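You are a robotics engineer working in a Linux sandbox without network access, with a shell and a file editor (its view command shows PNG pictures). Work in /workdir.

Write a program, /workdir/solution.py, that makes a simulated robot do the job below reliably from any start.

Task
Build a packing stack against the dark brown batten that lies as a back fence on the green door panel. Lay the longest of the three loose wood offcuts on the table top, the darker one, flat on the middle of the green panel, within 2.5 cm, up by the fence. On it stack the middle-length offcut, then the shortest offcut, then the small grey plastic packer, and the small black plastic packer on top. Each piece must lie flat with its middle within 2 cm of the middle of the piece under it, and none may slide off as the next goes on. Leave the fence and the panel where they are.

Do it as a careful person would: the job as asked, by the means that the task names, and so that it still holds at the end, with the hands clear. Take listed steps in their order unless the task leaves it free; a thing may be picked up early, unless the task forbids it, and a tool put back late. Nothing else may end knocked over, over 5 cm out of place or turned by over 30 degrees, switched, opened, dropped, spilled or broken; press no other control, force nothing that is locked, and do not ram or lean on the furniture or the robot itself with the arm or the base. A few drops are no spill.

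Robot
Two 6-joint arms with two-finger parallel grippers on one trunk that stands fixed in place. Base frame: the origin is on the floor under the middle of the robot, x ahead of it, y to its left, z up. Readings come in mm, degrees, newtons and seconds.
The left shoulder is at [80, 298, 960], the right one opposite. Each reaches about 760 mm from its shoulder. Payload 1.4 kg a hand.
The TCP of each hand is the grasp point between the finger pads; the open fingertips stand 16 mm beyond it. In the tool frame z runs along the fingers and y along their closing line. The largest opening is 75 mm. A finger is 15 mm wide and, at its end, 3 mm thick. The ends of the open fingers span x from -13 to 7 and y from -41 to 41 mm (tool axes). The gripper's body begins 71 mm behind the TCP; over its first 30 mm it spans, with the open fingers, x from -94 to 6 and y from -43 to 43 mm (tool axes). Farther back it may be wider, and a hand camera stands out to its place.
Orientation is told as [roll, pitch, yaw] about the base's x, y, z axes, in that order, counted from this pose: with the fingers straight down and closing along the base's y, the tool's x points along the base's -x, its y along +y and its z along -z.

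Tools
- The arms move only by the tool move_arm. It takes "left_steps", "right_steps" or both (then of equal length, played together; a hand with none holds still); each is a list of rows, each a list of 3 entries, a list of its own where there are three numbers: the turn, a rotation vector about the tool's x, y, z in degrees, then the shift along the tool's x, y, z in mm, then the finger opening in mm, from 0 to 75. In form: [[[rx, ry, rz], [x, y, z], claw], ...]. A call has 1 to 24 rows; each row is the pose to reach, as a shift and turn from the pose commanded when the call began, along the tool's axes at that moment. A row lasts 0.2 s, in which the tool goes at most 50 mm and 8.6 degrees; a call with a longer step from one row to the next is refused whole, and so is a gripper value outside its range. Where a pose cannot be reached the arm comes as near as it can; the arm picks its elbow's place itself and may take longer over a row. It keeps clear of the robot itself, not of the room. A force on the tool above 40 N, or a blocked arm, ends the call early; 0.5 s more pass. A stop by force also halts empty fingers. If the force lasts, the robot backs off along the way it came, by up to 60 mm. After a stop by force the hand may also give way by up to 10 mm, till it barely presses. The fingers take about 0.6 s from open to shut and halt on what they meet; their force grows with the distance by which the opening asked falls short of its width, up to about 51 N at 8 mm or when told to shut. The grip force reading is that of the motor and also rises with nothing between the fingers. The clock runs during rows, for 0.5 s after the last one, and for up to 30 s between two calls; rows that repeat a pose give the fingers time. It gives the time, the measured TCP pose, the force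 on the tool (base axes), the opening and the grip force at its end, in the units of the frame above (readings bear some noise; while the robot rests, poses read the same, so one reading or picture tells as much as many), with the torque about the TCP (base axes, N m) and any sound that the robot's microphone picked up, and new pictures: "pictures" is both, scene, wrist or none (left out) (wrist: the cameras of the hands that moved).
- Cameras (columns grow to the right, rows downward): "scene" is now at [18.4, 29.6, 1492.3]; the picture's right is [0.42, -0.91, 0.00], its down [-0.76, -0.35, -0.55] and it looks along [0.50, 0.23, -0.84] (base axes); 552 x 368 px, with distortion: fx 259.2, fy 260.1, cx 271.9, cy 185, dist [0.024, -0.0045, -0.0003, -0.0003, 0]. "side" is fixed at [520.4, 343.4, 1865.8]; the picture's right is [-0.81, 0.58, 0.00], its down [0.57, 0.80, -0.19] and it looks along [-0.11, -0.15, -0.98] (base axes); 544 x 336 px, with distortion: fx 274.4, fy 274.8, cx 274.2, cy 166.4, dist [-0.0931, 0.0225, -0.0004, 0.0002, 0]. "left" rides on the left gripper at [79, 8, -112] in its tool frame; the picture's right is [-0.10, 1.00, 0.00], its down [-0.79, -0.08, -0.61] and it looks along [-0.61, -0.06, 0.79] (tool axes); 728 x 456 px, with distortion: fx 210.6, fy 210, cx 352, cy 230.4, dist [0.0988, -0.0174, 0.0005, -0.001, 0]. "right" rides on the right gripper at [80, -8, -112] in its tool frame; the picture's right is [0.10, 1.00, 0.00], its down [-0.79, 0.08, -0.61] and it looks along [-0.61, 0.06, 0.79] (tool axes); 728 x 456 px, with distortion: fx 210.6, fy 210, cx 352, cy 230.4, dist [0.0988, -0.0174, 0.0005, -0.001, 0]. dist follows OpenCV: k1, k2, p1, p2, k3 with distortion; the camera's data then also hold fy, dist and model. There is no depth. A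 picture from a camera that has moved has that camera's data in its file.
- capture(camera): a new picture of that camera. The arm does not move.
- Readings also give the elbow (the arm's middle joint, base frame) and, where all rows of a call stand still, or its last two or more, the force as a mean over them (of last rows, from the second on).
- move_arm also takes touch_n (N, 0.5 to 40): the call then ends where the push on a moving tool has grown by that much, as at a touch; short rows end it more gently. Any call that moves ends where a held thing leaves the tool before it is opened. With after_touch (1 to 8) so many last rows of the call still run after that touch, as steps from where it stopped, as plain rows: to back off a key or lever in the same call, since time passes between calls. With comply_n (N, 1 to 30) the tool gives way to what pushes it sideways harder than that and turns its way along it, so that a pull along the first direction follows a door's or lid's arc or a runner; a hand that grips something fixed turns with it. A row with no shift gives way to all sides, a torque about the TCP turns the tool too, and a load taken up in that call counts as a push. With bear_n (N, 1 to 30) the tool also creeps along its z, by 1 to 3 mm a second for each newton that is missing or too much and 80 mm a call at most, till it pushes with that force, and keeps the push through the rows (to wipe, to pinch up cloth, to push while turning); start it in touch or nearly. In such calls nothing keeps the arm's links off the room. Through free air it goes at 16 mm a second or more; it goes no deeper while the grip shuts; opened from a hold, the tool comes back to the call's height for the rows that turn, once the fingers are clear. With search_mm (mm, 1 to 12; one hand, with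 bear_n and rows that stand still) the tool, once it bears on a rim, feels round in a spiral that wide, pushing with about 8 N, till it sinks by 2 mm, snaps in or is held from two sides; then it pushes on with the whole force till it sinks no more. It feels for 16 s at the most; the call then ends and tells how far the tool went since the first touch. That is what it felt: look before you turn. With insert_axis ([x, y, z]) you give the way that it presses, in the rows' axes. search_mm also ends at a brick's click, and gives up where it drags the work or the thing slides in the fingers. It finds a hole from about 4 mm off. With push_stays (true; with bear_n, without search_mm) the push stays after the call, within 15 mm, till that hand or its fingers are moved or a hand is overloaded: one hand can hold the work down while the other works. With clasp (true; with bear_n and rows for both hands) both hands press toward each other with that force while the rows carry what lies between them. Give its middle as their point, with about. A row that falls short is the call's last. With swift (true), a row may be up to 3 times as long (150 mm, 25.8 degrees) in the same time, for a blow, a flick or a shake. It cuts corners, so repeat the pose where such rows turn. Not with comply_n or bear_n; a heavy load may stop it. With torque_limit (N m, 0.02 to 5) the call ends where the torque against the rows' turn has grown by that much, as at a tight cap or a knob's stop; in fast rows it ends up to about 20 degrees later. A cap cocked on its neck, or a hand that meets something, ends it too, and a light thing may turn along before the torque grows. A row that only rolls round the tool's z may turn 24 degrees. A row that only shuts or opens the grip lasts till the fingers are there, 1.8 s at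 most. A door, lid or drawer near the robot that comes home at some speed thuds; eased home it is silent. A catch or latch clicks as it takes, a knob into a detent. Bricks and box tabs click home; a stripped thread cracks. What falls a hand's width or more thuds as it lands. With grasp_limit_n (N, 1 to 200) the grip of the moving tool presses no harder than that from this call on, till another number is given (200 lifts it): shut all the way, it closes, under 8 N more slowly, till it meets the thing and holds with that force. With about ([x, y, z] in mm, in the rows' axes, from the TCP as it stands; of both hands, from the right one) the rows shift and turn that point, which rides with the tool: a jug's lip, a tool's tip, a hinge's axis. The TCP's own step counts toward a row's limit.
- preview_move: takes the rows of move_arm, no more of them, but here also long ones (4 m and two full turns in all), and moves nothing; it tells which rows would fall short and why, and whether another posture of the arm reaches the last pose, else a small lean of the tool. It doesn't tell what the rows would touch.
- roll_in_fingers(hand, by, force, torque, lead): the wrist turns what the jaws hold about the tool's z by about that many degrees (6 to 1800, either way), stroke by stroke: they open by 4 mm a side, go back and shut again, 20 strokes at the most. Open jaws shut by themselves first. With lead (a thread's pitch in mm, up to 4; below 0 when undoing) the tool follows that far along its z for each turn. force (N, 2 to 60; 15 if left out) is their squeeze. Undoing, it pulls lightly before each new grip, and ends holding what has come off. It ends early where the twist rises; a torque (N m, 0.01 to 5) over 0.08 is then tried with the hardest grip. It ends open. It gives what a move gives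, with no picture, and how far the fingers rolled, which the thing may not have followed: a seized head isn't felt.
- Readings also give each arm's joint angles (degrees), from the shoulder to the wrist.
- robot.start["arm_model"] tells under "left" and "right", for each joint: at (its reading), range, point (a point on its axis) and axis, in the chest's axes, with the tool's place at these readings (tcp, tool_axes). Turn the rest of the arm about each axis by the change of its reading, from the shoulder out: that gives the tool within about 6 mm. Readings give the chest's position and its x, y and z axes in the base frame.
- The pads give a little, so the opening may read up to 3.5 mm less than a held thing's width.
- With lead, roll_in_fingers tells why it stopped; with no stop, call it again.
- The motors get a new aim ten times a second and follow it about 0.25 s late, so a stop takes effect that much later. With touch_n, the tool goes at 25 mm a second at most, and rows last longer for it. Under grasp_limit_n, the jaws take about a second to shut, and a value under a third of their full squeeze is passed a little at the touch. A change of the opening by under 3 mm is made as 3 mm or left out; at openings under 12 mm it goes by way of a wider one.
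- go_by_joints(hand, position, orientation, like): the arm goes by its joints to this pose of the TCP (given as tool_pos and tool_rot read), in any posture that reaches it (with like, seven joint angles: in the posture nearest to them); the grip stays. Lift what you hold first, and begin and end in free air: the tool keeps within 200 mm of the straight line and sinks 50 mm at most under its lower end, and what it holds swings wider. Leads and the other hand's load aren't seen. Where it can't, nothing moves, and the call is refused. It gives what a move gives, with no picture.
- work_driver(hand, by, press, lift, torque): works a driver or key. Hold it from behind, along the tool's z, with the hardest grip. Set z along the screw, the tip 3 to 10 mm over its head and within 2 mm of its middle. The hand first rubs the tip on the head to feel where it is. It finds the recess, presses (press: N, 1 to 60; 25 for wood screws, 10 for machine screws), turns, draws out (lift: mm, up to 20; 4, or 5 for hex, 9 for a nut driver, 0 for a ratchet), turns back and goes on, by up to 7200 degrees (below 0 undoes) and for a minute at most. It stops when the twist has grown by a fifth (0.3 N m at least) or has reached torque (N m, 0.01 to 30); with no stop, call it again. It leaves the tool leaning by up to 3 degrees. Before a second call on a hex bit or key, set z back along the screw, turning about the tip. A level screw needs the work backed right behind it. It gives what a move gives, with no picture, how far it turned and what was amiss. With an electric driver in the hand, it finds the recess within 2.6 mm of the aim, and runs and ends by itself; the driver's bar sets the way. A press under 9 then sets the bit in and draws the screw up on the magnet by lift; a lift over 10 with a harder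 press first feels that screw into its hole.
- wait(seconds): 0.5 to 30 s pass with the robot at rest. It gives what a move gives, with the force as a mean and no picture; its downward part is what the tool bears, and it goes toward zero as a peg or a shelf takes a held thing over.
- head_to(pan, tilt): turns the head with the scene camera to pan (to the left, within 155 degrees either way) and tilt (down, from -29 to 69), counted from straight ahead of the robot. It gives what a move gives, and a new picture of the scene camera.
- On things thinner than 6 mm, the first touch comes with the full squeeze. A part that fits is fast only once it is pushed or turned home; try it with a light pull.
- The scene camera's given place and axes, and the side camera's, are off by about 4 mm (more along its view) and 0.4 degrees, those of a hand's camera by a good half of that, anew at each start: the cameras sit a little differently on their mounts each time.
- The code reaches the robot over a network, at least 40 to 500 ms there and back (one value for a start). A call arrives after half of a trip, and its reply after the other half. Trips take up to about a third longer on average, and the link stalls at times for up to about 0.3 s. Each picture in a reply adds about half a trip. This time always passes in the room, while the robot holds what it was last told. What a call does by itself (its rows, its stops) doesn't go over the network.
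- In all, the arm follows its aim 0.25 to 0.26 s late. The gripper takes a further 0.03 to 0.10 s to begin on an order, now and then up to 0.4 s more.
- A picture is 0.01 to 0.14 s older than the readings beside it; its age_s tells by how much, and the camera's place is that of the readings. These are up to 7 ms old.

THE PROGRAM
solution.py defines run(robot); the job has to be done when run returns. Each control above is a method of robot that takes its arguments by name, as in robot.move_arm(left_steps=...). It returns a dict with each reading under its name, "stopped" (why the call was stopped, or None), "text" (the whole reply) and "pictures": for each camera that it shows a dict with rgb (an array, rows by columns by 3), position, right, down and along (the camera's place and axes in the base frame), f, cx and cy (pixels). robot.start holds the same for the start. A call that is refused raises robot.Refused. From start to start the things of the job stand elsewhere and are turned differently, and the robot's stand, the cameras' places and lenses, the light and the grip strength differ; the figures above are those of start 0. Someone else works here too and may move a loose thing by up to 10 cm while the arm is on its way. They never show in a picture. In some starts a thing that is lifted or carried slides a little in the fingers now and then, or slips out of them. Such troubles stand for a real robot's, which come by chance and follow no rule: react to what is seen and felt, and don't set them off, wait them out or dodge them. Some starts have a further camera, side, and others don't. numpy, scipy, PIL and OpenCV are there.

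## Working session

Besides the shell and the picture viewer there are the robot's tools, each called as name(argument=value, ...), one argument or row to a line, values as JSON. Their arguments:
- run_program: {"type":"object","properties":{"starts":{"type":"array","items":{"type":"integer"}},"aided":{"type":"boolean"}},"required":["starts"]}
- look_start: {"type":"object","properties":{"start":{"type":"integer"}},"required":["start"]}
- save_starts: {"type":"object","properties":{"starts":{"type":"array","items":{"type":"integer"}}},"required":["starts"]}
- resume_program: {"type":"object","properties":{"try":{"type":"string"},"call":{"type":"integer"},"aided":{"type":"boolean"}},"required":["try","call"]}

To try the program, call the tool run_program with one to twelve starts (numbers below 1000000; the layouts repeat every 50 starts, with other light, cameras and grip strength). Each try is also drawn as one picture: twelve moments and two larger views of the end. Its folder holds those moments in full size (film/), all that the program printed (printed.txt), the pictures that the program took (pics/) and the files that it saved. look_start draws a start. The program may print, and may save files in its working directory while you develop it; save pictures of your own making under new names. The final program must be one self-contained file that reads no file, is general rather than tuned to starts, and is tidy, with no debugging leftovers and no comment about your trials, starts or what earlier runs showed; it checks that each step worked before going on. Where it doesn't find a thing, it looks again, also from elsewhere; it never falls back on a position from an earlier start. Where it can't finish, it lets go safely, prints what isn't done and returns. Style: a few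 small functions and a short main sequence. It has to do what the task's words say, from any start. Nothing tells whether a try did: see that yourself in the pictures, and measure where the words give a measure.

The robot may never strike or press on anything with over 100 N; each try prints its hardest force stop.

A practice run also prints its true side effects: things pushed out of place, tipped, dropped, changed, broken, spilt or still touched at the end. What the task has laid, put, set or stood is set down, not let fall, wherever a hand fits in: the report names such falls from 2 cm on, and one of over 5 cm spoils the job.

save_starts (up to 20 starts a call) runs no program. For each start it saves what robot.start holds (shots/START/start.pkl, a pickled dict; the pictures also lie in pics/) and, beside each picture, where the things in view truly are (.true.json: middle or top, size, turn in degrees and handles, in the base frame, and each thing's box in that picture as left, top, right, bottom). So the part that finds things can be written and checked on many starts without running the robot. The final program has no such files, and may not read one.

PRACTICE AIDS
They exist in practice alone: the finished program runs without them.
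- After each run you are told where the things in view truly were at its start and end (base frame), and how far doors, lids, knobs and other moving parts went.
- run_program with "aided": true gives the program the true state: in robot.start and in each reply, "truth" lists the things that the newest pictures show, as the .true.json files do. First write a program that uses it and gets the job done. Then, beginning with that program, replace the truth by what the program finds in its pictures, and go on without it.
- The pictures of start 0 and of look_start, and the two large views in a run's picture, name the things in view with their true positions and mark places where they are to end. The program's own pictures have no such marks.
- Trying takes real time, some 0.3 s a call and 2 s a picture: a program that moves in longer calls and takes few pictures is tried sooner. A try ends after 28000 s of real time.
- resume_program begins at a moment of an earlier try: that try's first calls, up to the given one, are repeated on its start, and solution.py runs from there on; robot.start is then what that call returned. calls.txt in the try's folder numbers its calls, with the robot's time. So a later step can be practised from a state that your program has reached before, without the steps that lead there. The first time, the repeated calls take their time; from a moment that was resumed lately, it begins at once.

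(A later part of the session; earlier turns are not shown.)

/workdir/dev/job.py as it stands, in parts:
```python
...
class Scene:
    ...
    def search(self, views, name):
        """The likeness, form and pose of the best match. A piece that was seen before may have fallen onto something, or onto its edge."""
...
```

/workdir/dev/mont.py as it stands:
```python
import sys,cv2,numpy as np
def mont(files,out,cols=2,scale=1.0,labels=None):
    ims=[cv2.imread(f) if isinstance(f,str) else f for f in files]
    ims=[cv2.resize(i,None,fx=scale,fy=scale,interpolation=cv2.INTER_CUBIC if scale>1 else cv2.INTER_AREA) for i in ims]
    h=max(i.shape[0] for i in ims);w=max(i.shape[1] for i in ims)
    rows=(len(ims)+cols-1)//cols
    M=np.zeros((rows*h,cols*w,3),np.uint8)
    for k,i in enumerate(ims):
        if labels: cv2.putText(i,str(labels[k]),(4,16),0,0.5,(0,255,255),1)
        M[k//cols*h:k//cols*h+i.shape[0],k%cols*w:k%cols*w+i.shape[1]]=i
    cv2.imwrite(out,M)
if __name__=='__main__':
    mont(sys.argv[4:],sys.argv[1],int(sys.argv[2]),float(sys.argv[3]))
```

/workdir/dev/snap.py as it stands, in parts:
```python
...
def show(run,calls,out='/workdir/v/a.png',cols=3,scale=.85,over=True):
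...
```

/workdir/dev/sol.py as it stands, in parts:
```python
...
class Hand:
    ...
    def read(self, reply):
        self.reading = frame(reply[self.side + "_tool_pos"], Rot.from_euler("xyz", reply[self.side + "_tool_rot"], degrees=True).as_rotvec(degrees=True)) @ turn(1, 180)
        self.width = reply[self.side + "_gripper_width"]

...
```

run_program(
  starts=[119,120,122,123,124,125,126,127,128,129,130,131],
  aided=true,
)

```text
start 119: the program ran to its end; ended at 1590 s after 561 calls; force stops 0; side effects: none; picture: runs/023_start119/film.png
truly, at the start (base frame, mm): oak offcut middle [554.0, 216.0, 809.0], turned -90.0 degrees; small door middle [643.0, -26.0, 808.0], turned 13.0 degrees; plywood offcut middle [700.0, 335.0, 809.0], turned -90.0 degrees; pine offcut middle [515.0, -300.0, 809.0], turned -90.0 degrees; packer middle [703.0, -367.0, 805.0], turned -90.0 degrees; packer middle [778.0, -312.0, 805.0], turned -90.0 degrees; back door lever middle [-11.0, 586.0, 1021.0], turned to -0.0 degrees (shut 0.0, open 40.0); old batten middle [629.0, 33.0, 833.0], turned 13.0 degrees; sanding block middle [600.0, -508.0, 815.0], turned -160.0 degrees
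truly, at the end (base frame, mm): oak offcut middle [645.0, -22.0, 825.0], turned 13.0 degrees; small door middle [643.0, -26.0, 808.0], turned 13.0 degrees; plywood offcut middle [643.0, -22.0, 844.0], turned -168.0 degrees; pine offcut middle [646.0, -22.0, 863.0], turned -168.0 degrees; packer middle [645.0, -22.0, 878.0], turned 13.0 degrees; packer middle [646.0, -20.0, 888.0], turned 13.0 degrees
truly, parts that move: back door lever turns from 0 (shut) to 40 (open) degrees: -0 at the start, -0 to -0 on the way, -0 at the end; first old screw head turns from 0 (shut) to 360 (open) degrees: 0 at the start, 0 to 0 on the way, 0 at the end; second old screw head turns from 0 (shut) to 360 (open) degrees: 0 at the start, 0 to 0 on the way, 0 at the end
the long offcut is not where it should be
the long offcut is not where it should be
the long offcut is not where it should be
the long offcut is not where it should be
the left arm stopped: stopped in row 7 (left hand): the held thing left the tool; the commanded pose is now the measured one
the long offcut is not where it should be
the long offcut is not where it should be
the left arm stopped: stopped in row 5 (left hand): the held thing left the tool; the commanded pose is now the measured one
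the black packer is not where it should be
The stack is built.

start 120: the program ran to its end; ended at 470 s after 235 calls; force stops 0; side effects: none; picture: runs/023_start120/film.png
truly, at the start (base frame, mm): oak offcut middle [455.0, 305.0, 809.0], turned -90.0 degrees; small door middle [473.0, -49.0, 808.0], turned 109.0 degrees; plywood offcut middle [530.0, 236.0, 809.0], turned -90.0 degrees; pine offcut middle [364.0, -331.0, 809.0], turned -90.0 degrees; packer middle [686.0, -257.0, 805.0], turned -90.0 degrees; packer middle [780.0, -256.0, 805.0], turned -90.0 degrees; first old screw head middle [449.0, -164.0, 851.0], turned to 0.0 degrees (shut 0.0, open 360.0); old batten middle [415.0, -69.0, 833.0], turned 109.0 degrees; second old screw head middle [382.0, 25.0, 851.0], turned to 0.0 degrees (shut 0.0, open 360.0); sanding block middle [499.0, -510.0, 815.0], turned -160.0 degrees
truly, at the end (base frame, mm): oak offcut middle [470.0, -53.0, 825.0], turned 109.0 degrees; small door middle [473.0, -49.0, 808.0], turned 109.0 degrees; plywood offcut middle [470.0, -50.0, 844.0], turned 109.0 degrees; pine offcut middle [469.0, -49.0, 863.0], turned 109.0 degrees; packer middle [470.0, -50.0, 878.0], turned 109.0 degrees; packer middle [467.0, -51.0, 888.0], turned -70.0 degrees; first old screw head middle [449.0, -164.0, 851.0], turned to 0.0 degrees (shut 0.0, open 360.0)
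truly, parts that move: first old screw head turns from 0 (shut) to 360 (open) degrees: 0 at the start, 0 to 0 on the way, 0 at the end; second old screw head turns from 0 (shut) to 360 (open) degrees: 0 at the start, 0 to 0 on the way, 0 at the end
The stack is built.

start 122: the program ran to its end; ended at 768 s after 338 calls; force stops 0; side effects: none; picture: runs/023_start122/film.png
truly, at the start (base frame, mm): oak offcut middle [417.0, 283.0, 809.0], turned -90.0 degrees; small door middle [516.0, -54.0, 808.0], turned 9.0 degrees; plywood offcut middle [626.0, 184.0, 809.0], turned -90.0 degrees; pine offcut middle [413.0, -333.0, 809.0], turned -90.0 degrees; packer middle [487.0, -317.0, 805.0], turned -90.0 degrees; packer middle [764.0, -301.0, 805.0], turned -90.0 degrees; first old screw head middle [408.0, -9.0, 851.0], turned to -0.0 degrees (shut 0.0, open 360.0); old batten middle [507.0, 6.0, 833.0], turned 9.0 degrees; sanding block middle [450.0, -531.0, 815.0], turned -160.0 degrees
truly, at the end (base frame, mm): oak offcut middle [518.0, -51.0, 825.0], turned 9.0 degrees; small door middle [516.0, -54.0, 808.0], turned 9.0 degrees; plywood offcut middle [524.0, -51.0, 844.0], turned 8.0 degrees; pine offcut middle [526.0, -52.0, 863.0], turned 7.0 degrees; packer middle [527.0, -52.0, 878.0], turned -173.0 degrees; packer middle [526.0, -51.0, 888.0], turned -173.0 degrees
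truly, parts that move: first old screw head turns from 0 (shut) to 360 (open) degrees: -0 at the start, -0 to -0 on the way, 0 at the end; second old screw head turns from 0 (shut) to 360 (open) degrees: -0 at the start, -0 to -0 on the way, 0 at the end
the right arm stopped: stopped in row 13 (right hand): the held thing left the tool; the commanded pose is now the measured one
the right arm stopped: stopped in row 9 (right hand): the held thing left the tool; the commanded pose is now the measured one
the right arm stopped: stopped in row 1 (right hand): the held thing left the tool; the commanded pose is now the measured one
The stack is built.

start 123: the program ran to its end; ended at 555 s after 214 calls; force stops 0; side effects: none; picture: runs/023_start123/film.png
truly, at the start (base frame, mm): oak offcut middle [345.0, 168.0, 809.0], turned -90.0 degrees; small door middle [441.0, -127.0, 808.0], turned -40.0 degrees; plywood offcut middle [560.0, 172.0, 809.0], turned -90.0 degrees; pine offcut middle [298.0, -374.0, 809.0], turned -90.0 degrees; packer middle [548.0, -359.0, 805.0], turned -90.0 degrees; packer middle [506.0, -476.0, 805.0], turned -90.0 degrees; first old screw head middle [404.0, -16.0, 851.0], turned to -0.0 degrees (shut 0.0, open 360.0); old batten middle [480.0, -80.0, 833.0], turned -40.0 degrees; sanding block middle [400.0, -574.0, 815.0], turned -160.0 degrees
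truly, at the end (base frame, mm): oak offcut middle [441.0, -123.0, 825.0], turned -40.0 degrees; small door middle [441.0, -127.0, 808.0], turned -40.0 degrees; plywood offcut middle [437.0, -122.0, 844.0], turned -40.0 degrees; pine offcut middle [436.0, -123.0, 863.0], turned 140.0 degrees; packer middle [435.0, -124.0, 878.0], turned 140.0 degrees; packer middle [436.0, -124.0, 888.0], turned -39.0 degrees
truly, parts that move: first old screw head turns from 0 (shut) to 360 (open) degrees: -0 at the start, -0 to -0 on the way, -0 at the end; second old screw head turns from 0 (shut) to 360 (open) degrees: -0 at the start, -0 to -0 on the way, -0 at the end
the short offcut is not where it should be
The stack is built.

start 124: the program ran to its end; ended at 522 s after 198 calls; force stops 0; side effects: none; picture: runs/023_start124/film.png
truly, at the start (base frame, mm): oak offcut middle [295.0, 301.0, 809.0], turned -90.0 degrees; small door middle [396.0, 61.0, 808.0], turned 178.0 degrees; plywood offcut middle [486.0, 320.0, 809.0], turned -90.0 degrees; pine offcut middle [256.0, -118.0, 809.0], turned -90.0 degrees; packer middle [483.0, -184.0, 805.0], turned -90.0 degrees; packer middle [642.0, -171.0, 805.0], turned -90.0 degrees; second old screw head middle [294.0, 3.0, 851.0], turned to -0.0 degrees (shut 0.0, open 360.0); old batten middle [394.0, 0.0, 833.0], turned 178.0 degrees; sanding block middle [350.0, -411.0, 815.0], turned -160.0 degrees; pot of worktop oil middle [650.0, 0.0, 833.0], turned -90.0 degrees; paint pot middle [680.0, 220.0, 833.0], turned -90.0 degrees
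truly, at the end (base frame, mm): oak offcut middle [395.0, 57.0, 825.0], turned 178.0 degrees; small door middle [396.0, 61.0, 808.0], turned 178.0 degrees; plywood offcut middle [396.0, 56.0, 844.0], turned 178.0 degrees; pine offcut middle [395.0, 56.0, 863.0], turned -2.0 degrees; packer middle [394.0, 55.0, 878.0], turned 178.0 degrees; packer middle [393.0, 51.0, 888.0], turned 178.0 degrees; sanding block middle [350.0, -411.0, 815.0], turned -160.0 degrees
truly, parts that move: second old screw head turns from 0 (shut) to 360 (open) degrees: -0 at the start, -0 to -0 on the way, 0 at the end; first old screw head turns from 0 (shut) to 360 (open) degrees: -0 at the start, -0 to -0 on the way, 0 at the end
The stack is built.

start 125: the program ran to its end; ended at 418 s after 208 calls; force stops 0; side effects: none; picture: runs/023_start125/film.png
truly, at the start (base frame, mm): oak offcut middle [405.0, 493.0, 809.0], turned -90.0 degrees; small door middle [490.0, 145.0, 808.0], turned -90.0 degrees; plywood offcut middle [586.0, 458.0, 809.0], turned -90.0 degrees; pine offcut middle [363.0, -3.0, 809.0], turned -90.0 degrees; packer middle [431.0, -91.0, 805.0], turned -90.0 degrees; packer middle [575.0, -212.0, 805.0], turned -90.0 degrees; old batten middle [551.0, 145.0, 833.0], turned -90.0 degrees; sanding block middle [400.0, -315.0, 815.0], turned -160.0 degrees
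truly, at the end (base frame, mm): oak offcut middle [493.0, 143.0, 825.0], turned 90.0 degrees; small door middle [490.0, 145.0, 808.0], turned -90.0 degrees; plywood offcut middle [491.0, 142.0, 844.0], turned 89.0 degrees; pine offcut middle [490.0, 142.0, 863.0], turned 89.0 degrees; packer middle [492.0, 145.0, 878.0], turned -91.0 degrees; packer middle [488.0, 144.0, 888.0], turned -91.0 degrees; sanding block middle [400.0, -315.0, 815.0], turned -160.0 degrees
truly, parts that move: first old screw head turns from 0 (shut) to 360 (open) degrees: -0 at the start, -0 to -0 on the way, 0 at the end; second old screw head turns from 0 (shut) to 360 (open) degrees: -0 at the start, -0 to -0 on the way, 0 at the end
The stack is built.

start 126: the program ran to its end; ended at 662 s after 298 calls; force stops 0; side effects: none; picture: runs/023_start126/film.png
truly, at the start (base frame, mm): oak offcut middle [458.0, 238.0, 809.0], turned -90.0 degrees; small door middle [465.0, -93.0, 808.0], turned 2.0 degrees; plywood offcut middle [643.0, 269.0, 809.0], turned -90.0 degrees; pine offcut middle [385.0, -310.0, 809.0], turned -90.0 degrees; packer middle [634.0, -262.0, 805.0], turned -90.0 degrees; packer middle [560.0, -304.0, 805.0], turned -90.0 degrees; first old screw head middle [363.0, -35.0, 851.0], turned to -0.0 degrees (shut 0.0, open 360.0); old batten middle [463.0, -32.0, 833.0], turned 2.0 degrees; sanding block middle [419.0, -510.0, 815.0], turned -160.0 degrees
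truly, at the end (base frame, mm): oak offcut middle [467.0, -91.0, 825.0], turned 2.0 degrees; small door middle [465.0, -93.0, 808.0], turned 2.0 degrees; plywood offcut middle [464.0, -91.0, 844.0], turned 1.0 degrees; pine offcut middle [464.0, -92.0, 863.0], turned 1.0 degrees; packer middle [462.0, -93.0, 878.0], turned 1.0 degrees; packer middle [461.0, -92.0, 888.0], turned -178.0 degrees
truly, parts that move: first old screw head turns from 0 (shut) to 360 (open) degrees: -0 at the start, -0 to -0 on the way, 0 at the end; second old screw head turns from 0 (shut) to 360 (open) degrees: -0 at the start, -0 to -0 on the way, 0 at the end
the fingers missed the grey packer
the grey packer is not where it should be
The stack is built.

start 127: the program ran to its end; ended at 384 s after 182 calls; force stops 0; side effects: none; picture: runs/023_start127/film.png
truly, at the start (base frame, mm): oak offcut middle [365.0, 317.0, 809.0], turned -90.0 degrees; small door middle [364.0, -17.0, 808.0], turned 24.0 degrees; plywood offcut middle [499.0, 259.0, 809.0], turned -90.0 degrees; pine offcut middle [273.0, -256.0, 809.0], turned -90.0 degrees; packer middle [476.0, -304.0, 805.0], turned -90.0 degrees; packer middle [594.0, -298.0, 805.0], turned -90.0 degrees; first old screw head middle [248.0, -2.0, 851.0], turned to 0.0 degrees (shut 0.0, open 360.0); old batten middle [339.0, 39.0, 833.0], turned 24.0 degrees; second old screw head middle [430.0, 79.0, 851.0], turned to 0.0 degrees (shut 0.0, open 360.0); sanding block middle [313.0, -510.0, 815.0], turned -160.0 degrees; pot of worktop oil middle [650.0, -50.0, 833.0], turned -90.0 degrees
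truly, at the end (base frame, mm): oak offcut middle [362.0, -13.0, 825.0], turned -156.0 degrees; small door middle [364.0, -17.0, 808.0], turned 24.0 degrees; plywood offcut middle [363.0, -13.0, 844.0], turned -155.0 degrees; pine offcut middle [364.0, -11.0, 863.0], turned -155.0 degrees; packer middle [361.0, -9.0, 878.0], turned -155.0 degrees; packer middle [358.0, -11.0, 888.0], turned 24.0 degrees
truly, parts that move: first old screw head turns from 0 (shut) to 360 (open) degrees: 0 at the start, 0 to 0 on the way, 0 at the end; second old screw head turns from 0 (shut) to 360 (open) degrees: 0 at the start, 0 to 0 on the way, 0 at the end
The stack is built.

start 128: the program ran to its end; ended at 465 s after 206 calls; force stops 0; side effects: none; picture: runs/023_start128/film.png
truly, at the start (base frame, mm): oak offcut middle [331.0, 357.0, 809.0], turned -90.0 degrees; small door middle [415.0, -32.0, 808.0], turned -5.0 degrees; plywood offcut middle [429.0, 258.0, 809.0], turned -90.0 degrees; pine offcut middle [334.0, -304.0, 809.0], turned -90.0 degrees; packer middle [404.0, -206.0, 805.0], turned -90.0 degrees; packer middle [501.0, -369.0, 805.0], turned -90.0 degrees; first old screw head middle [320.0, 37.0, 851.0], turned to -0.0 degrees (shut 0.0, open 360.0); sanding block middle [296.0, -460.0, 815.0], turned -160.0 degrees; old batten middle [420.0, 29.0, 833.0], turned -5.0 degrees; second old screw head middle [519.0, 21.0, 851.0], turned to -0.0 degrees (shut 0.0, open 360.0); pot of worktop oil middle [650.0, 0.0, 833.0], turned -90.0 degrees
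truly, at the end (base frame, mm): oak offcut middle [418.0, -28.0, 825.0], turned 176.0 degrees; small door middle [415.0, -32.0, 808.0], turned -5.0 degrees; plywood offcut middle [414.0, -28.0, 844.0], turned 175.0 degrees; pine offcut middle [414.0, -28.0, 863.0], turned 175.0 degrees; packer middle [413.0, -27.0, 878.0], turned 175.0 degrees; packer middle [411.0, -27.0, 888.0], turned -5.0 degrees; sanding block middle [296.0, -460.0, 815.0], turned -160.0 degrees
truly, parts that move: first old screw head turns from 0 (shut) to 360 (open) degrees: -0 at the start, -0 to -0 on the way, 0 at the end; second old screw head turns from 0 (shut) to 360 (open) degrees: -0 at the start, -0 to -0 on the way, 0 at the end
the black packer is not where it should be
The stack is built.

start 129: the program ran to its end; ended at 598 s after 253 calls; force stops 0; side effects: none; picture: runs/023_start129/film.png
truly, at the start (base frame, mm): oak offcut middle [560.0, 425.0, 809.0], turned -90.0 degrees; small door middle [444.0, 36.0, 808.0], turned -172.0 degrees; plywood offcut middle [667.0, 317.0, 809.0], turned -90.0 degrees; pine offcut middle [486.0, -221.0, 809.0], turned -90.0 degrees; packer middle [575.0, -137.0, 805.0], turned -90.0 degrees; packer middle [711.0, -285.0, 805.0], turned -90.0 degrees; second old screw head middle [353.0, -38.0, 851.0], turned to 0.0 degrees (shut 0.0, open 360.0); old batten middle [452.0, -25.0, 833.0], turned -172.0 degrees; sanding block middle [450.0, -379.0, 815.0], turned -160.0 degrees
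truly, at the end (base frame, mm): oak offcut middle [445.0, 33.0, 825.0], turned -172.0 degrees; small door middle [444.0, 36.0, 808.0], turned -172.0 degrees; plywood offcut middle [447.0, 33.0, 844.0], turned -173.0 degrees; pine offcut middle [444.0, 32.0, 863.0], turned -173.0 degrees; packer middle [443.0, 33.0, 878.0], turned -173.0 degrees; packer middle [441.0, 34.0, 888.0], turned -173.0 degrees; sanding block middle [450.0, -379.0, 815.0], turned -160.0 degrees
truly, parts that move: second old screw head turns from 0 (shut) to 360 (open) degrees: 0 at the start, 0 to 0 on the way, 0 at the end; first old screw head turns from 0 (shut) to 360 (open) degrees: 0 at the start, 0 to 0 on the way, 0 at the end
the long offcut is not where it should be
The stack is built.

start 130: the program ran to its end; ended at 556 s after 249 calls; force stops 0; side effects: none; picture: runs/023_start130/film.png
truly, at the start (base frame, mm): oak offcut middle [422.0, 439.0, 809.0], turned -90.0 degrees; small door middle [510.0, 66.0, 808.0], turned 95.0 degrees; plywood offcut middle [549.0, 395.0, 809.0], turned -90.0 degrees; pine offcut middle [351.0, -46.0, 809.0], turned -90.0 degrees; packer middle [478.0, -170.0, 805.0], turned -90.0 degrees; packer middle [563.0, -257.0, 805.0], turned -90.0 degrees; second old screw head middle [441.0, 160.0, 851.0], turned to -0.0 degrees (shut 0.0, open 360.0); old batten middle [449.0, 61.0, 833.0], turned 95.0 degrees; sanding block middle [400.0, -350.0, 815.0], turned -160.0 degrees
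truly, at the end (base frame, mm): oak offcut middle [505.0, 65.0, 825.0], turned 95.0 degrees; small door middle [510.0, 66.0, 808.0], turned 95.0 degrees; plywood offcut middle [505.0, 65.0, 844.0], turned 95.0 degrees; pine offcut middle [503.0, 66.0, 863.0], turned -85.0 degrees; packer middle [504.0, 68.0, 878.0], turned -86.0 degrees; packer middle [500.0, 67.0, 888.0], turned -85.0 degrees; sanding block middle [400.0, -350.0, 815.0], turned -160.0 degrees; second old screw head middle [441.0, 160.0, 851.0], turned to -0.0 degrees (shut 0.0, open 360.0)
truly, parts that move: second old screw head turns from 0 (shut) to 360 (open) degrees: -0 at the start, -0 to -0 on the way, -0 at the end; first old screw head turns from 0 (shut) to 360 (open) degrees: -0 at the start, -0 to -0 on the way, -0 at the end
the middle offcut is not where it should be
the left arm stopped: stopped in row 4 (left hand): the held thing left the tool; the commanded pose is now the measured one
The stack is built.

start 131: the program ran to its end; ended at 649 s after 298 calls; force stops 0; side effects: none; picture: runs/023_start131/film.png
truly, at the start (base frame, mm): oak offcut middle [452.0, 386.0, 809.0], turned -90.0 degrees; small door middle [409.0, 22.0, 808.0], turned -29.0 degrees; plywood offcut middle [586.0, 358.0, 809.0], turned -90.0 degrees; pine offcut middle [300.0, -217.0, 809.0], turned -90.0 degrees; packer middle [492.0, -363.0, 805.0], turned -90.0 degrees; packer middle [577.0, -342.0, 805.0], turned -90.0 degrees; first old screw head middle [351.0, 124.0, 851.0], turned to -0.0 degrees (shut 0.0, open 360.0); old batten middle [438.0, 75.0, 833.0], turned -29.0 degrees; sanding block middle [400.0, -465.0, 815.0], turned -160.0 degrees
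truly, at the end (base frame, mm): oak offcut middle [409.0, 26.0, 825.0], turned 151.0 degrees; small door middle [409.0, 22.0, 808.0], turned -29.0 degrees; plywood offcut middle [409.0, 27.0, 844.0], turned -30.0 degrees; pine offcut middle [409.0, 25.0, 863.0], turned -30.0 degrees; packer middle [408.0, 27.0, 878.0], turned -30.0 degrees; packer middle [409.0, 27.0, 888.0], turned -30.0 degrees
truly, parts that move: first old screw head turns from 0 (shut) to 360 (open) degrees: -0 at the start, -0 to -0 on the way, -0 at the end; second old screw head turns from 0 (shut) to 360 (open) degrees: -0 at the start, -0 to -0 on the way, -0 at the end
the left arm stopped: stopped in row 5 (left hand): the held thing left the tool; the commanded pose is now the measured one
the left arm stopped: stopped in row 10 (left hand): the held thing left the tool; the commanded pose is now the measured one
The stack is built.
```

```bash
cd /workdir/runs/023_start119; grep -nE "TROUBLE|moves|spot|find_all|check|LAID|pressed|pulled|destination|real time" notes.txt | head -130
```

```text
8:[17 55] find_all grey packer [ 787.9 -308.6  805. ] 89.75 0.00 2.11
9:[17 55] find_all black packer [ 711.  -364.9  805. ] 90.02 0.00 1.91
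10:[17 55] find_all short offcut [ 519.9 -296.2  809.5] 89.31 0.00 1.61
11:[17 55] find_all block [ 605.9 -507.6  815. ] 21.20 0.00 1.05
12:[17 55] find_all long offcut [560.5 226.9 809.5] 90.25 0.00 1.24
13:[17 55] find_all middle offcut [708.  346.3 809.5] 90.44 0.00 1.16
14:[17 55] check block [ 605.8 -508.3  815. ] 1.03
15:[17 55] check short offcut [ 519.9 -296.2  809.5] 1.61
16:[17 55] check long offcut [560.5 226.9 809.5] 1.24
17:[17 55] check middle offcut [707.8 346.2 809.5] 1.16
18:[17 55] check grey packer [ 788.1 -309.   805. ] 2.10
19:[17 55] check black packer [ 711.2 -364.9  805. ] 1.91
22:[17 55] moves long offcut [(14.3, 'left', False), (inf, 'right', False), (18.5, 'left', True), (23.1, 'right', True)]
25:[20 92] spot long offcut [-0.1 -0.1  0. ] 90.22 [0.67, -0.18, -0.19]
32:[24 99] spot long offcut [80.9 13.5  0. ] 92.29 [0.3, 0.17, 0.49, -0.04]
33:[24 99] TROUBLE the long offcut is not where it should be
39:[43 160] find_all long offcut [651.8 242.5 809.5] 91.66 0.00 1.32
40:[43 160] check block [ 606.5 -508.8  815. ] 1.22
41:[43 160] check short offcut [ 520.1 -297.1  809.5] 1.63
42:[43 160] check middle offcut [707.3 346.4 809.5] 1.35
43:[43 160] check long offcut [651.8 242.5 809.5] 1.32
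44:[43 160] check grey packer [ 711.4 -365.   805. ] 1.88
45:[43 160] check black packer [ 787.7 -307.6  805. ] 2.09
48:[43 160] moves long offcut [(inf, 'left', False), (inf, 'right', False), (18.8, 'left', True), (inf, 'right', True)]
51:[46 184] spot long offcut [0.2 0.6 0. ] 91.42 [1.19, 0.19]
58:[50 190] spot long offcut [0. 0. 0.] 91.42 [0.81, 0.54, 0.39]
62:[52 197] pressed [13.4 -0.8 -0.9] way [-100.2   -0.6    0. ] lead [-15.4   0.2 -31.1]
63:[54 201] pulled [-99.6  -0.3  -0.5] 6.60
65:[57 205] spot long offcut [-15.3   2.8   0. ] 93.31 [0.39, 0.63, 0.62, 0.23]
66:[57 205] TROUBLE the long offcut is not where it should be
72:[76 262] find_all long offcut [537.2 244.5 809.5] 93.52 0.00 1.18
73:[76 262] check block [ 605.8 -508.4  815. ] 1.11
74:[76 262] check short offcut [ 520.  -297.   809.5] 1.70
75:[76 262] check middle offcut [709.3 347.1 809.5] 1.21
76:[76 262] check long offcut [537.2 244.4 809.5] 1.18
77:[76 262] check grey packer [ 711.3 -365.2  805. ] 1.92
78:[76 262] check black packer [ 787.9 -308.8  805. ] 2.11
81:[76 262] moves long offcut [(30.9, 'left', False), (inf, 'right', False), (35.0, 'left', True), (39.6, 'right', True)]
84:[79 299] spot long offcut [0.  0.9 0. ] 93.52 [0.43, -0.16]
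85:[79 299] TROUBLE the long offcut is not where it should be
91:[98 357] find_all long offcut [537.3 243.6 809.5] 93.59 0.00 1.05
92:[98 357] check block [ 606.1 -508.3  815. ] 1.18
93:[98 357] check short offcut [ 520.  -296.7  809.5] 1.55
94:[98 357] check middle offcut [709.2 347.8 809.5] 0.99
95:[98 357] check long offcut [537.3 243.7 809.5] 1.05
96:[98 357] check grey packer [ 711.1 -365.1  805. ] 1.94
97:[98 357] check black packer [ 788.2 -309.1  805. ] 2.13
100:[98 357] moves long offcut [(13.6, 'left', False), (inf, 'right', False), (18.1, 'left', True), (22.9, 'right', True)]
103:[101 394] spot long offcut [-0.1  0.1  0. ] 93.48 [0.55, -0.13, -0.05]
109:[104 399] spot long offcut [ 0.1 -0.1  0. ] 93.43 [0.42, -0.11, -0.12, -0.15]
110:[104 399] TROUBLE the long offcut is not where it should be
116:[123 458] find_all long offcut [537.2 243.5 809.5] 93.59 0.00 1.15
117:[123 458] check block [ 606.5 -508.9  815. ] 1.25
118:[123 458] check short offcut [ 520.  -296.9  809.5] 1.59
119:[123 458] check middle offcut [709.4 347.7 809.5] 1.25
120:[123 458] check long offcut [537.2 243.5 809.5] 1.15
121:[123 458] check grey packer [ 711.3 -365.   805. ] 1.91
122:[123 458] check black packer [ 787.9 -308.   805. ] 2.09
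125:[123 458] moves long offcut [(13.4, 'left', False), (inf, 'right', False), (17.8, 'left', True), (21.8, 'right', True)]
128:[126 495] spot long offcut [0.  0.9 0. ] 93.46 [0.76, -0.09]
134:[129 501] spot long offcut [0. 0. 0.] 93.40 [0.58, -0.12, -0.01]
141:[132 506] spot long offcut [0. 0. 0.] 93.35 [0.5, -0.15, -0.17, -0.18]
150:[139 518] destination [560.1 187.4 809.5] -121.46
153:[140 521] TROUBLE the left arm stopped: stopped in row 7 (left hand): the held thing left the tool; the commanded pose is now the measured one
159:[159 576] find_all long offcut [533.1 247.9 809.5] 103.61 0.00 1.28
160:[159 576] check block [ 605.8 -508.4  815. ] 1.11
161:[159 576] check short offcut [ 520.  -297.1  809.5] 1.67
162:[159 576] check middle offcut [709.8 347.7 809.5] 1.17
163:[159 576] check long offcut [533.1 247.9 809.5] 1.28
164:[159 576] check grey packer [ 711.1 -365.   805. ] 1.94
165:[159 576] check black packer [ 787.7 -308.7  805. ] 2.13
168:[159 576] moves long offcut [(13.9, 'left', False), (inf, 'right', False), (22.7, 'left', True), (23.6, 'right', True)]
171:[162 601] spot long offcut [-0.1  0.4  0. ] 103.61 [0.9, 0.11, -0.03]
176:[164 606] spot long offcut [0.1 0.4 0. ] 103.57 [0.83, -0.01, -0.14, 0.06]
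186:[172 618] spot long offcut [-10.9  45.9   0. ] 103.12 [0.52, 0.52, 0.01, -0.17]
187:[172 618] TROUBLE the long offcut is not where it should be
193:[191 676] find_all long offcut [532.9 248.2 809.5] 103.75 0.00 1.25
194:[191 676] check block [ 606.3 -508.5  815. ] 1.06
195:[191 676] check short offcut [ 520.  -296.8  809.5] 1.66
196:[191 676] check middle offcut [709.9 347.2 809.5] 1.17
197:[191 676] check long offcut [532.9 248.2 809.5] 1.25
198:[191 676] check grey packer [ 711.3 -365.6  805. ] 1.93
199:[191 676] check black packer [ 788.3 -309.6  805. ] 2.14
202:[191 676] moves long offcut [(17.8, 'left', False), (inf, 'right', False), (23.5, 'left', True), (28.0, 'right', True)]
205:[193 700] spot long offcut [ 0.2 -0.   0. ] 103.52 [0.37, -0.19, -0.15, -0.15]
206:[193 700] TROUBLE the long offcut is not where it should be
212:[211 758] find_all long offcut [533.  247.4 809.5] 103.49 0.00 1.15
213:[211 758] check block [ 606.5 -508.7  815. ] 1.23
214:[211 758] check short offcut [ 520.  -296.7  809.5] 1.64
215:[211 758] check middle offcut [709.5 348.3 809.5] 1.18
216:[211 758] check long offcut [533.  247.4 809.5] 1.15
217:[211 758] check grey packer [ 711.1 -364.7  805. ] 1.94
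218:[211 758] check black packer [ 787.7 -307.2  805. ] 2.17
221:[211 758] moves long offcut [(14.6, 'left', False), (inf, 'right', False), (23.1, 'left', True), (24.9, 'right', True)]
224:[213 793] spot long offcut [0.1 0.1 0. ] 103.38 [0.55, -0.18, -0.16, -0.16]
229:[215 798] spot long offcut [ 0.  -0.1  0. ] 103.30 [0.49, -0.13, -0.16, -0.18]
238:[221 808] spot long offcut [-0.6  2.1  0. ] 103.42 [0.55, -0.15, -0.14]
247:[229 820] destination [588.2 164.  809.5] -139.27
274:[252 858] spot long offcut [-0.9 -0.6  0. ] -139.18 [1.24, 0.05, 0.43]
275:[252 858] LAID long offcut [587.8 163.4 809.5] False
276:[252 858] moves long offcut [(15.3, 'left', False), (7.8, 'right', False), (11.0, 'left', True), (14.0, 'right', True)]
279:[258 878] spot long offcut [-2.4 -2.1  0. ] -138.84 [1.19, 0.28, -0.03]
286:[262 885] spot long offcut [ 0. -0.  0.] -138.91 [1.04, 0.07, -0.04]
299:[271 898] destination [647.8 -14.8 825.5] -166.74
321:[287 925] spot long offcut [ 2.  -1.8  0. ] -167.28 [1.39]
322:[287 925] LAID long offcut [651.5 -14.8 825.5] True
323:[287 925] moves middle offcut [(inf, 'left', False), (inf, 'right', False), (13.3, 'left', True), (inf, 'right', True)]
326:[293 944] spot middle offcut [0.7 1.9 0. ] 90.89 [1.04, -0.06, -0.19]
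334:[298 953] spot middle offcut [0.1 0.  0. ] 91.00 [1.14, -0.18, -0.19, -0.19]
338:[300 960] pressed [16.6 -0.3  6.3] way [-155.4   39.5    0. ] lead [-18.7   0.6 -42.4]
339:[302 966] pulled [-154.5   39.9    7.1] 9.55
341:[305 970] spot middle offcut [-10.8  -3.2   0. ] 90.59 [1.24, 0.13, -0.02]
342:[305 970] moves middle offcut [(7.0, 'left', False), (inf, 'right', False), (11.3, 'left', True), (inf, 'right', True)]
345:[309 987] spot middle offcut [-0.1 -0.8  0. ] 90.57 [1.31, 0.06]
350:[311 991] spot middle offcut [-0.  -0.2  0. ] 90.52 [1.19, -0.04, -0.14, -0.14]
357:[314 996] spot middle offcut [-0.   0.1  0. ] 90.53 [1.28, -0.17, -0.19, -0.17]
363:[318 1006] TROUBLE the left arm stopped: stopped in row 5 (left hand): the held thing left the tool; the commanded pose is now the measured one
369:[337 1063] find_all middle offcut [540.8 384.4 809.5] 90.52 0.00 1.30
370:[337 1063] check long offcut [651.7 -15.4 825.5] 1.47
371:[337 1063] check block [ 605.8 -508.5  815. ] 1.07
372:[337 1063] check short offcut [ 520.  -297.1  809.5] 1.65
373:[337 1063] check middle offcut [540.8 384.4 809.5] 1.30
374:[337 1063] check grey packer [ 711.1 -365.2  805. ] 1.91
375:[337 1063] check black packer [ 787.8 -308.7  805. ] 2.14
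378:[337 1063] moves middle offcut [(8.0, 'left', False), (inf, 'right', False), (11.8, 'left', True), (inf, 'right', True)]
381:[340 1087] spot middle offcut [-0.1 -0.3  0. ] 90.44 [1.15, 0.12, -0.1]
388:[344 1094] spot middle offcut [0.1 0.  0. ] 90.41 [1.18, -0.11, -0.15, -0.03]
395:[347 1100] spot middle offcut [ 0. -0.  0.] 90.39 [1.26, -0.17, -0.19, -0.16]
402:[352 1109] destination [651.7 -15.4 844.5] 12.64
427:[372 1143] spot middle offcut [-0.4 -0.1  0. ] 11.88 [1.14]
```

View /workdir/runs/023_start119/film.png

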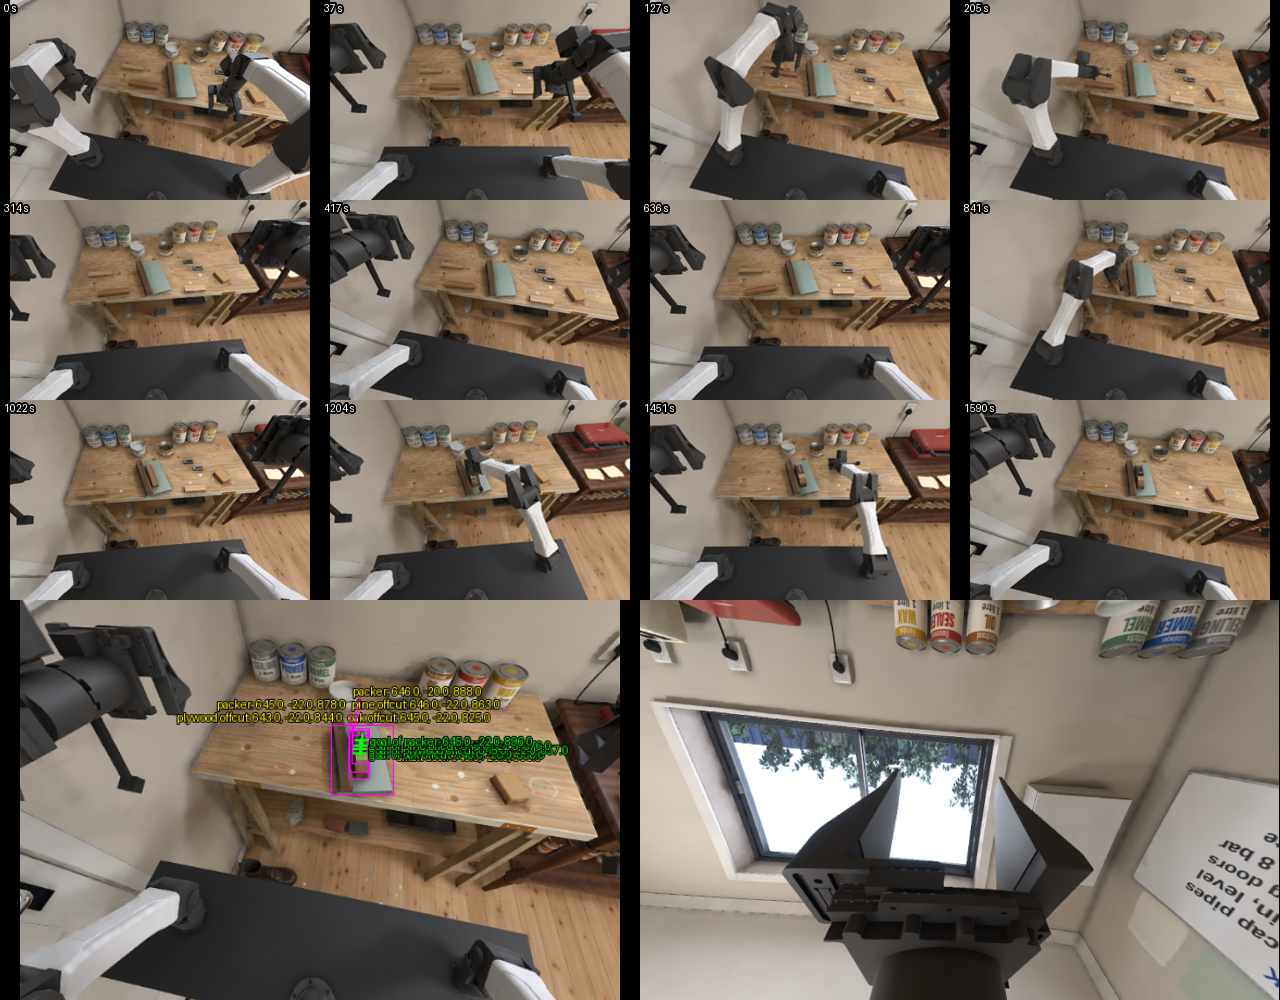

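```bash
cd /workdir/dev; export OMP_NUM_THREADS=1 OPENBLAS_NUM_THREADS=1; cat snap.py; python -c "
import snap
snap.show('023_start119',[20,79,104,172,193,213])
"
```

```text
import sys,pickle,glob,sol
from sol import *
from mont import mont
def load(run): return pickle.load(open(glob.glob(f'/workdir/runs/{run}*/snap.pkl')[0],'rb'))
def view(s):
    v=View(dict(position=s['T'][:3,3],right=s['T'][:3,0],down=s['T'][:3,1],along=s['T'][:3,2],f=s['f'][0],fy=s['f'][1],cx=s['c'][0],cy=s['c'][1],dist=s['dist'],rgb=cv2.imdecode(s['png'],1)))
    v.wood=s['wood']; mask_hand(v,s['pose'],s['width']); return v
def draw(im,v,T,size,col):
    for e in apply(T,outline(size,12,0)):
        uv=v.project(e); uv=uv[uv[:,0]!=-99]
        if len(uv)>1: cv2.polylines(im,[np.int32(uv*16)],False,col,1,cv2.LINE_AA,4)
def show(run,calls,out='/workdir/v/a.png',cols=3,scale=.85,over=True):
    S=load(run); ims=[]
    for c in calls:
        i=min(range(len(S)),key=lambda i:abs(S[i]['call']-c)); s=S[i]; v=view(s); im=v.rgb[...,::-1].copy()
        if over:
            for P,sz in PANEL_PARTS: draw(im,v,s['panel']@P,sz,(0,255,255))
            for n,T in s['pieces'].items():
                if s['held'] and s['held'][0]==n: T=s['pose']@inv(s['held'][1])
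                draw(im,v,T,KINDS[n].size,(255,0,255))
        ims.append(im)
    mont(ims,out,cols,scale,calls)
def truth(run):
    last={}
    for s in load(run):
        out='';k=0
        for t in s['truth'] or []:
            if 'size' in t and not any(w in t['name'] for w in('pot','tin ')):
                n=t['name'][:3]
                val=(*[int(c) for c in t['centre']],int(t['yaw']),int(t['tilt']))
                if val not in last.setdefault(n,set()): out+=' %s%s'%(n,list(val))
                last[n].add(val)
        if out: print(s['call'],out.replace(', ',','))
if __name__=='__main__':
    if len(sys.argv)==2: truth(sys.argv[1])
    else: show(sys.argv[1],[int(a) for a in sys.argv[2:]])
```

View /workdir/v/a.png

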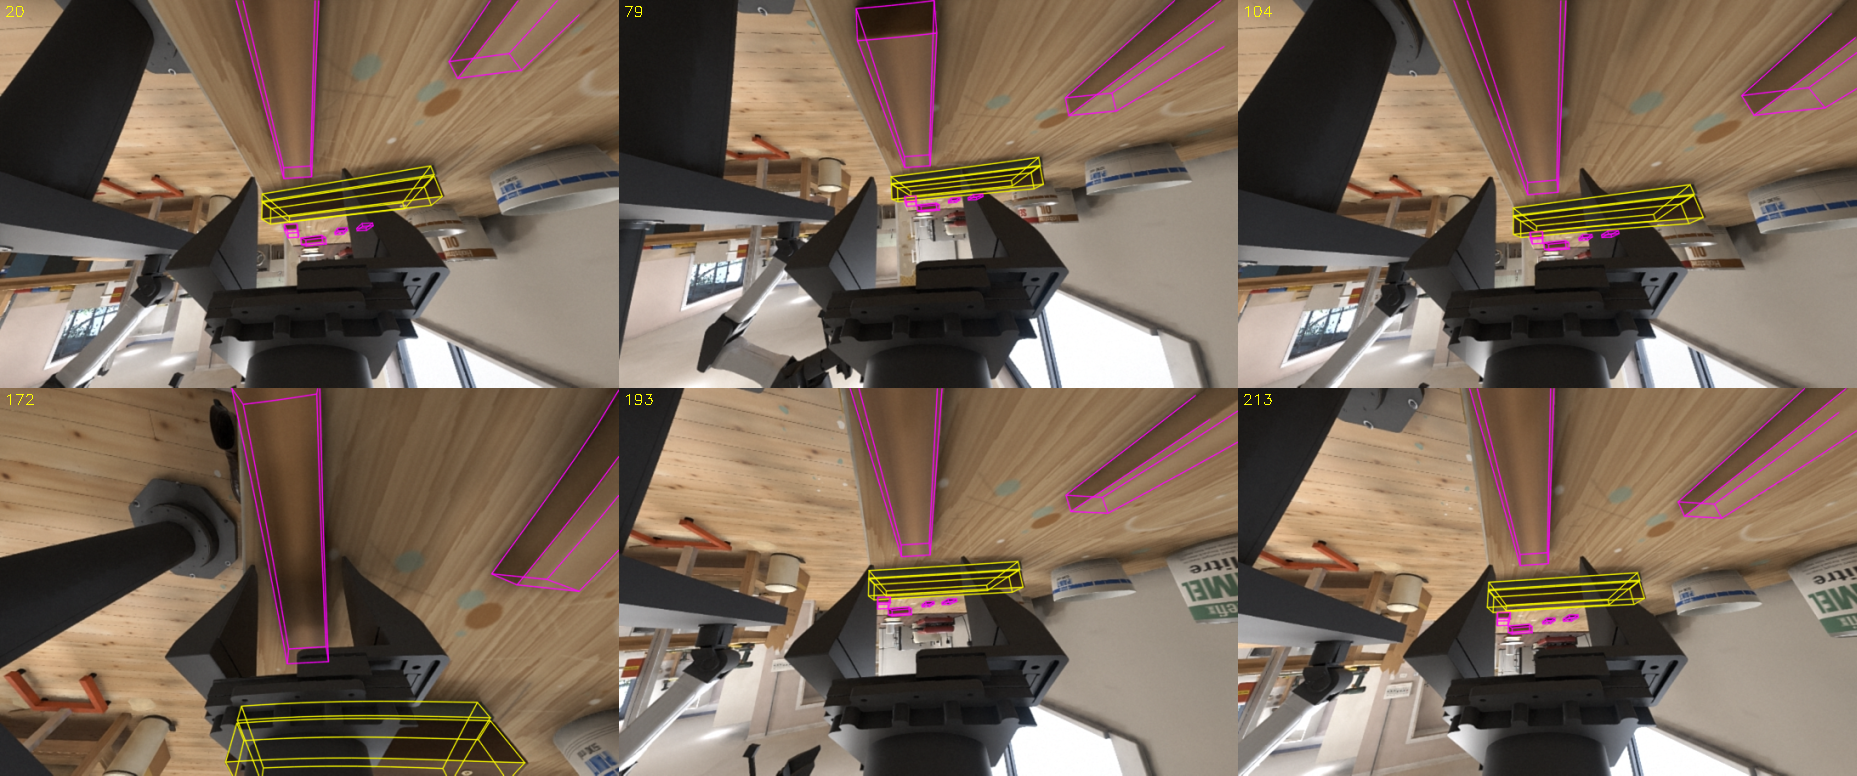

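```bash
cd /workdir/dev; cat > fa.py <<'E'
import glob,re,numpy as np
def vec(s): return np.array([float(x) for x in s.split()])
allsc=[]
for f in sorted(glob.glob('/workdir/runs/0[12]*/notes.txt')):
    b=int(f.split('/')[3][:3])
    if b not in (14,15,16,21,22,23): continue
    L=open(f).read().split('\n'); pos={}; last=''
    for i,l in enumerate(L):
        m=re.search(r'(find_all|check|LAID) (\w+ \w+) \[([^\]]*)\]',l)
        if m: pos[m[2]]=vec(m[3])
        if re.search(r'\] (pulled|release at|aim|moves)',l): last=l.split('] ')[1].split()[0]
        m=re.search(r'spot (\w+ \w+) \[([^\]]*)\] (\S+) \[([^\]]*)\]',l)
        if not m: continue
        sc=[float(x) for x in m[4].split(',')]
        tr='TROUBLE' in L[i+1] and 'not where' in L[i+1]
        if last=='aim' and not tr: allsc.append(sc[0])
        if tr:
            for k in L[i+2:]:
                n=re.search(r'find_all (\w+ \w+) \[([^\]]*)\]',k)
                if n: break
            d=np.linalg.norm(vec(n[2])-pos[m[1]]) if n else -1
            print(f.split('/')[3],l.split(']')[0][1:],last,m[1],'shift %.0f'%np.linalg.norm(vec(m[2])),sc[0],max(sc[1:],default=None),'moved %.0f'%d)
a=np.array(allsc); print(len(a),np.percentile(a,[0,.5,1,2,5,50]))
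E
python fa.py
```

```text
015_start21 81 195 aim short offcut shift 0 0.37 0.23 moved 91
016_start29 51 145 aim middle offcut shift 85 0.32 1.3 moved 84
016_start32 115 262 aim grey packer shift 67 0.08 1.0 moved 211
016_start69 97 202 aim middle offcut shift 0 0.43 -0.01 moved 61
016_start70 24 98 aim long offcut shift 79 0.36 0.53 moved 80
016_start76 117 254 aim short offcut shift 0 0.25 -0.06 moved 56
021_start101 56 148 aim middle offcut shift 0 0.34 -0.15 moved 94
021_start104 81 196 aim short offcut shift 57 0.27 1.29 moved 73
021_start109 124 274 aim grey packer shift 62 0.09 1.3 moved 105
022_start107 161 317 aim black packer shift 68 0.17 1.3 moved 292
022_start113 48 129 aim middle offcut shift 58 0.35 1.13 moved 62
022_start115 88 202 aim short offcut shift 53 0.27 0.46 moved 50
022_start116 21 89 aim long offcut shift 100 0.14 0.68 moved 100
022_start119 279 660 pulled black packer shift 190 0.14 0.72 moved 9
022_start120 201 477 aim grey packer shift 100 0.05 0.98 moved 100
022_start121 21 89 aim long offcut shift 84 0.13 0.88 moved 85
022_start122 99 271 pulled middle offcut shift 5 0.6 0.61 moved 86
023_start119 24 99 aim long offcut shift 82 0.3 0.49 moved 93
023_start119 57 205 pulled long offcut shift 16 0.39 0.63 moved 115
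023_start119 79 299 aim long offcut shift 1 0.43 -0.16 moved 1
023_start119 104 399 aim long offcut shift 0 0.42 -0.11 moved 0
023_start119 172 618 aim long offcut shift 47 0.52 0.52 moved 0
023_start119 193 700 aim long offcut shift 0 0.37 -0.15 moved 1
023_start119 475 1358 pulled black packer shift 183 0.13 0.67 moved 18
023_start123 89 233 aim short offcut shift 109 0.28 0.33 moved 72
023_start126 188 416 pulled grey packer shift 4 0.14 -0.18 moved 7
023_start128 140 296 aim black packer shift 61 0.08 0.95 moved 236
023_start129 25 97 aim long offcut shift 55 0.24 0.74 moved 53
023_start130 54 144 aim middle offcut shift 58 0.35 0.84 moved 95
1355 [0.17   0.4154 0.4654 0.53   0.677  1.32  ]
```

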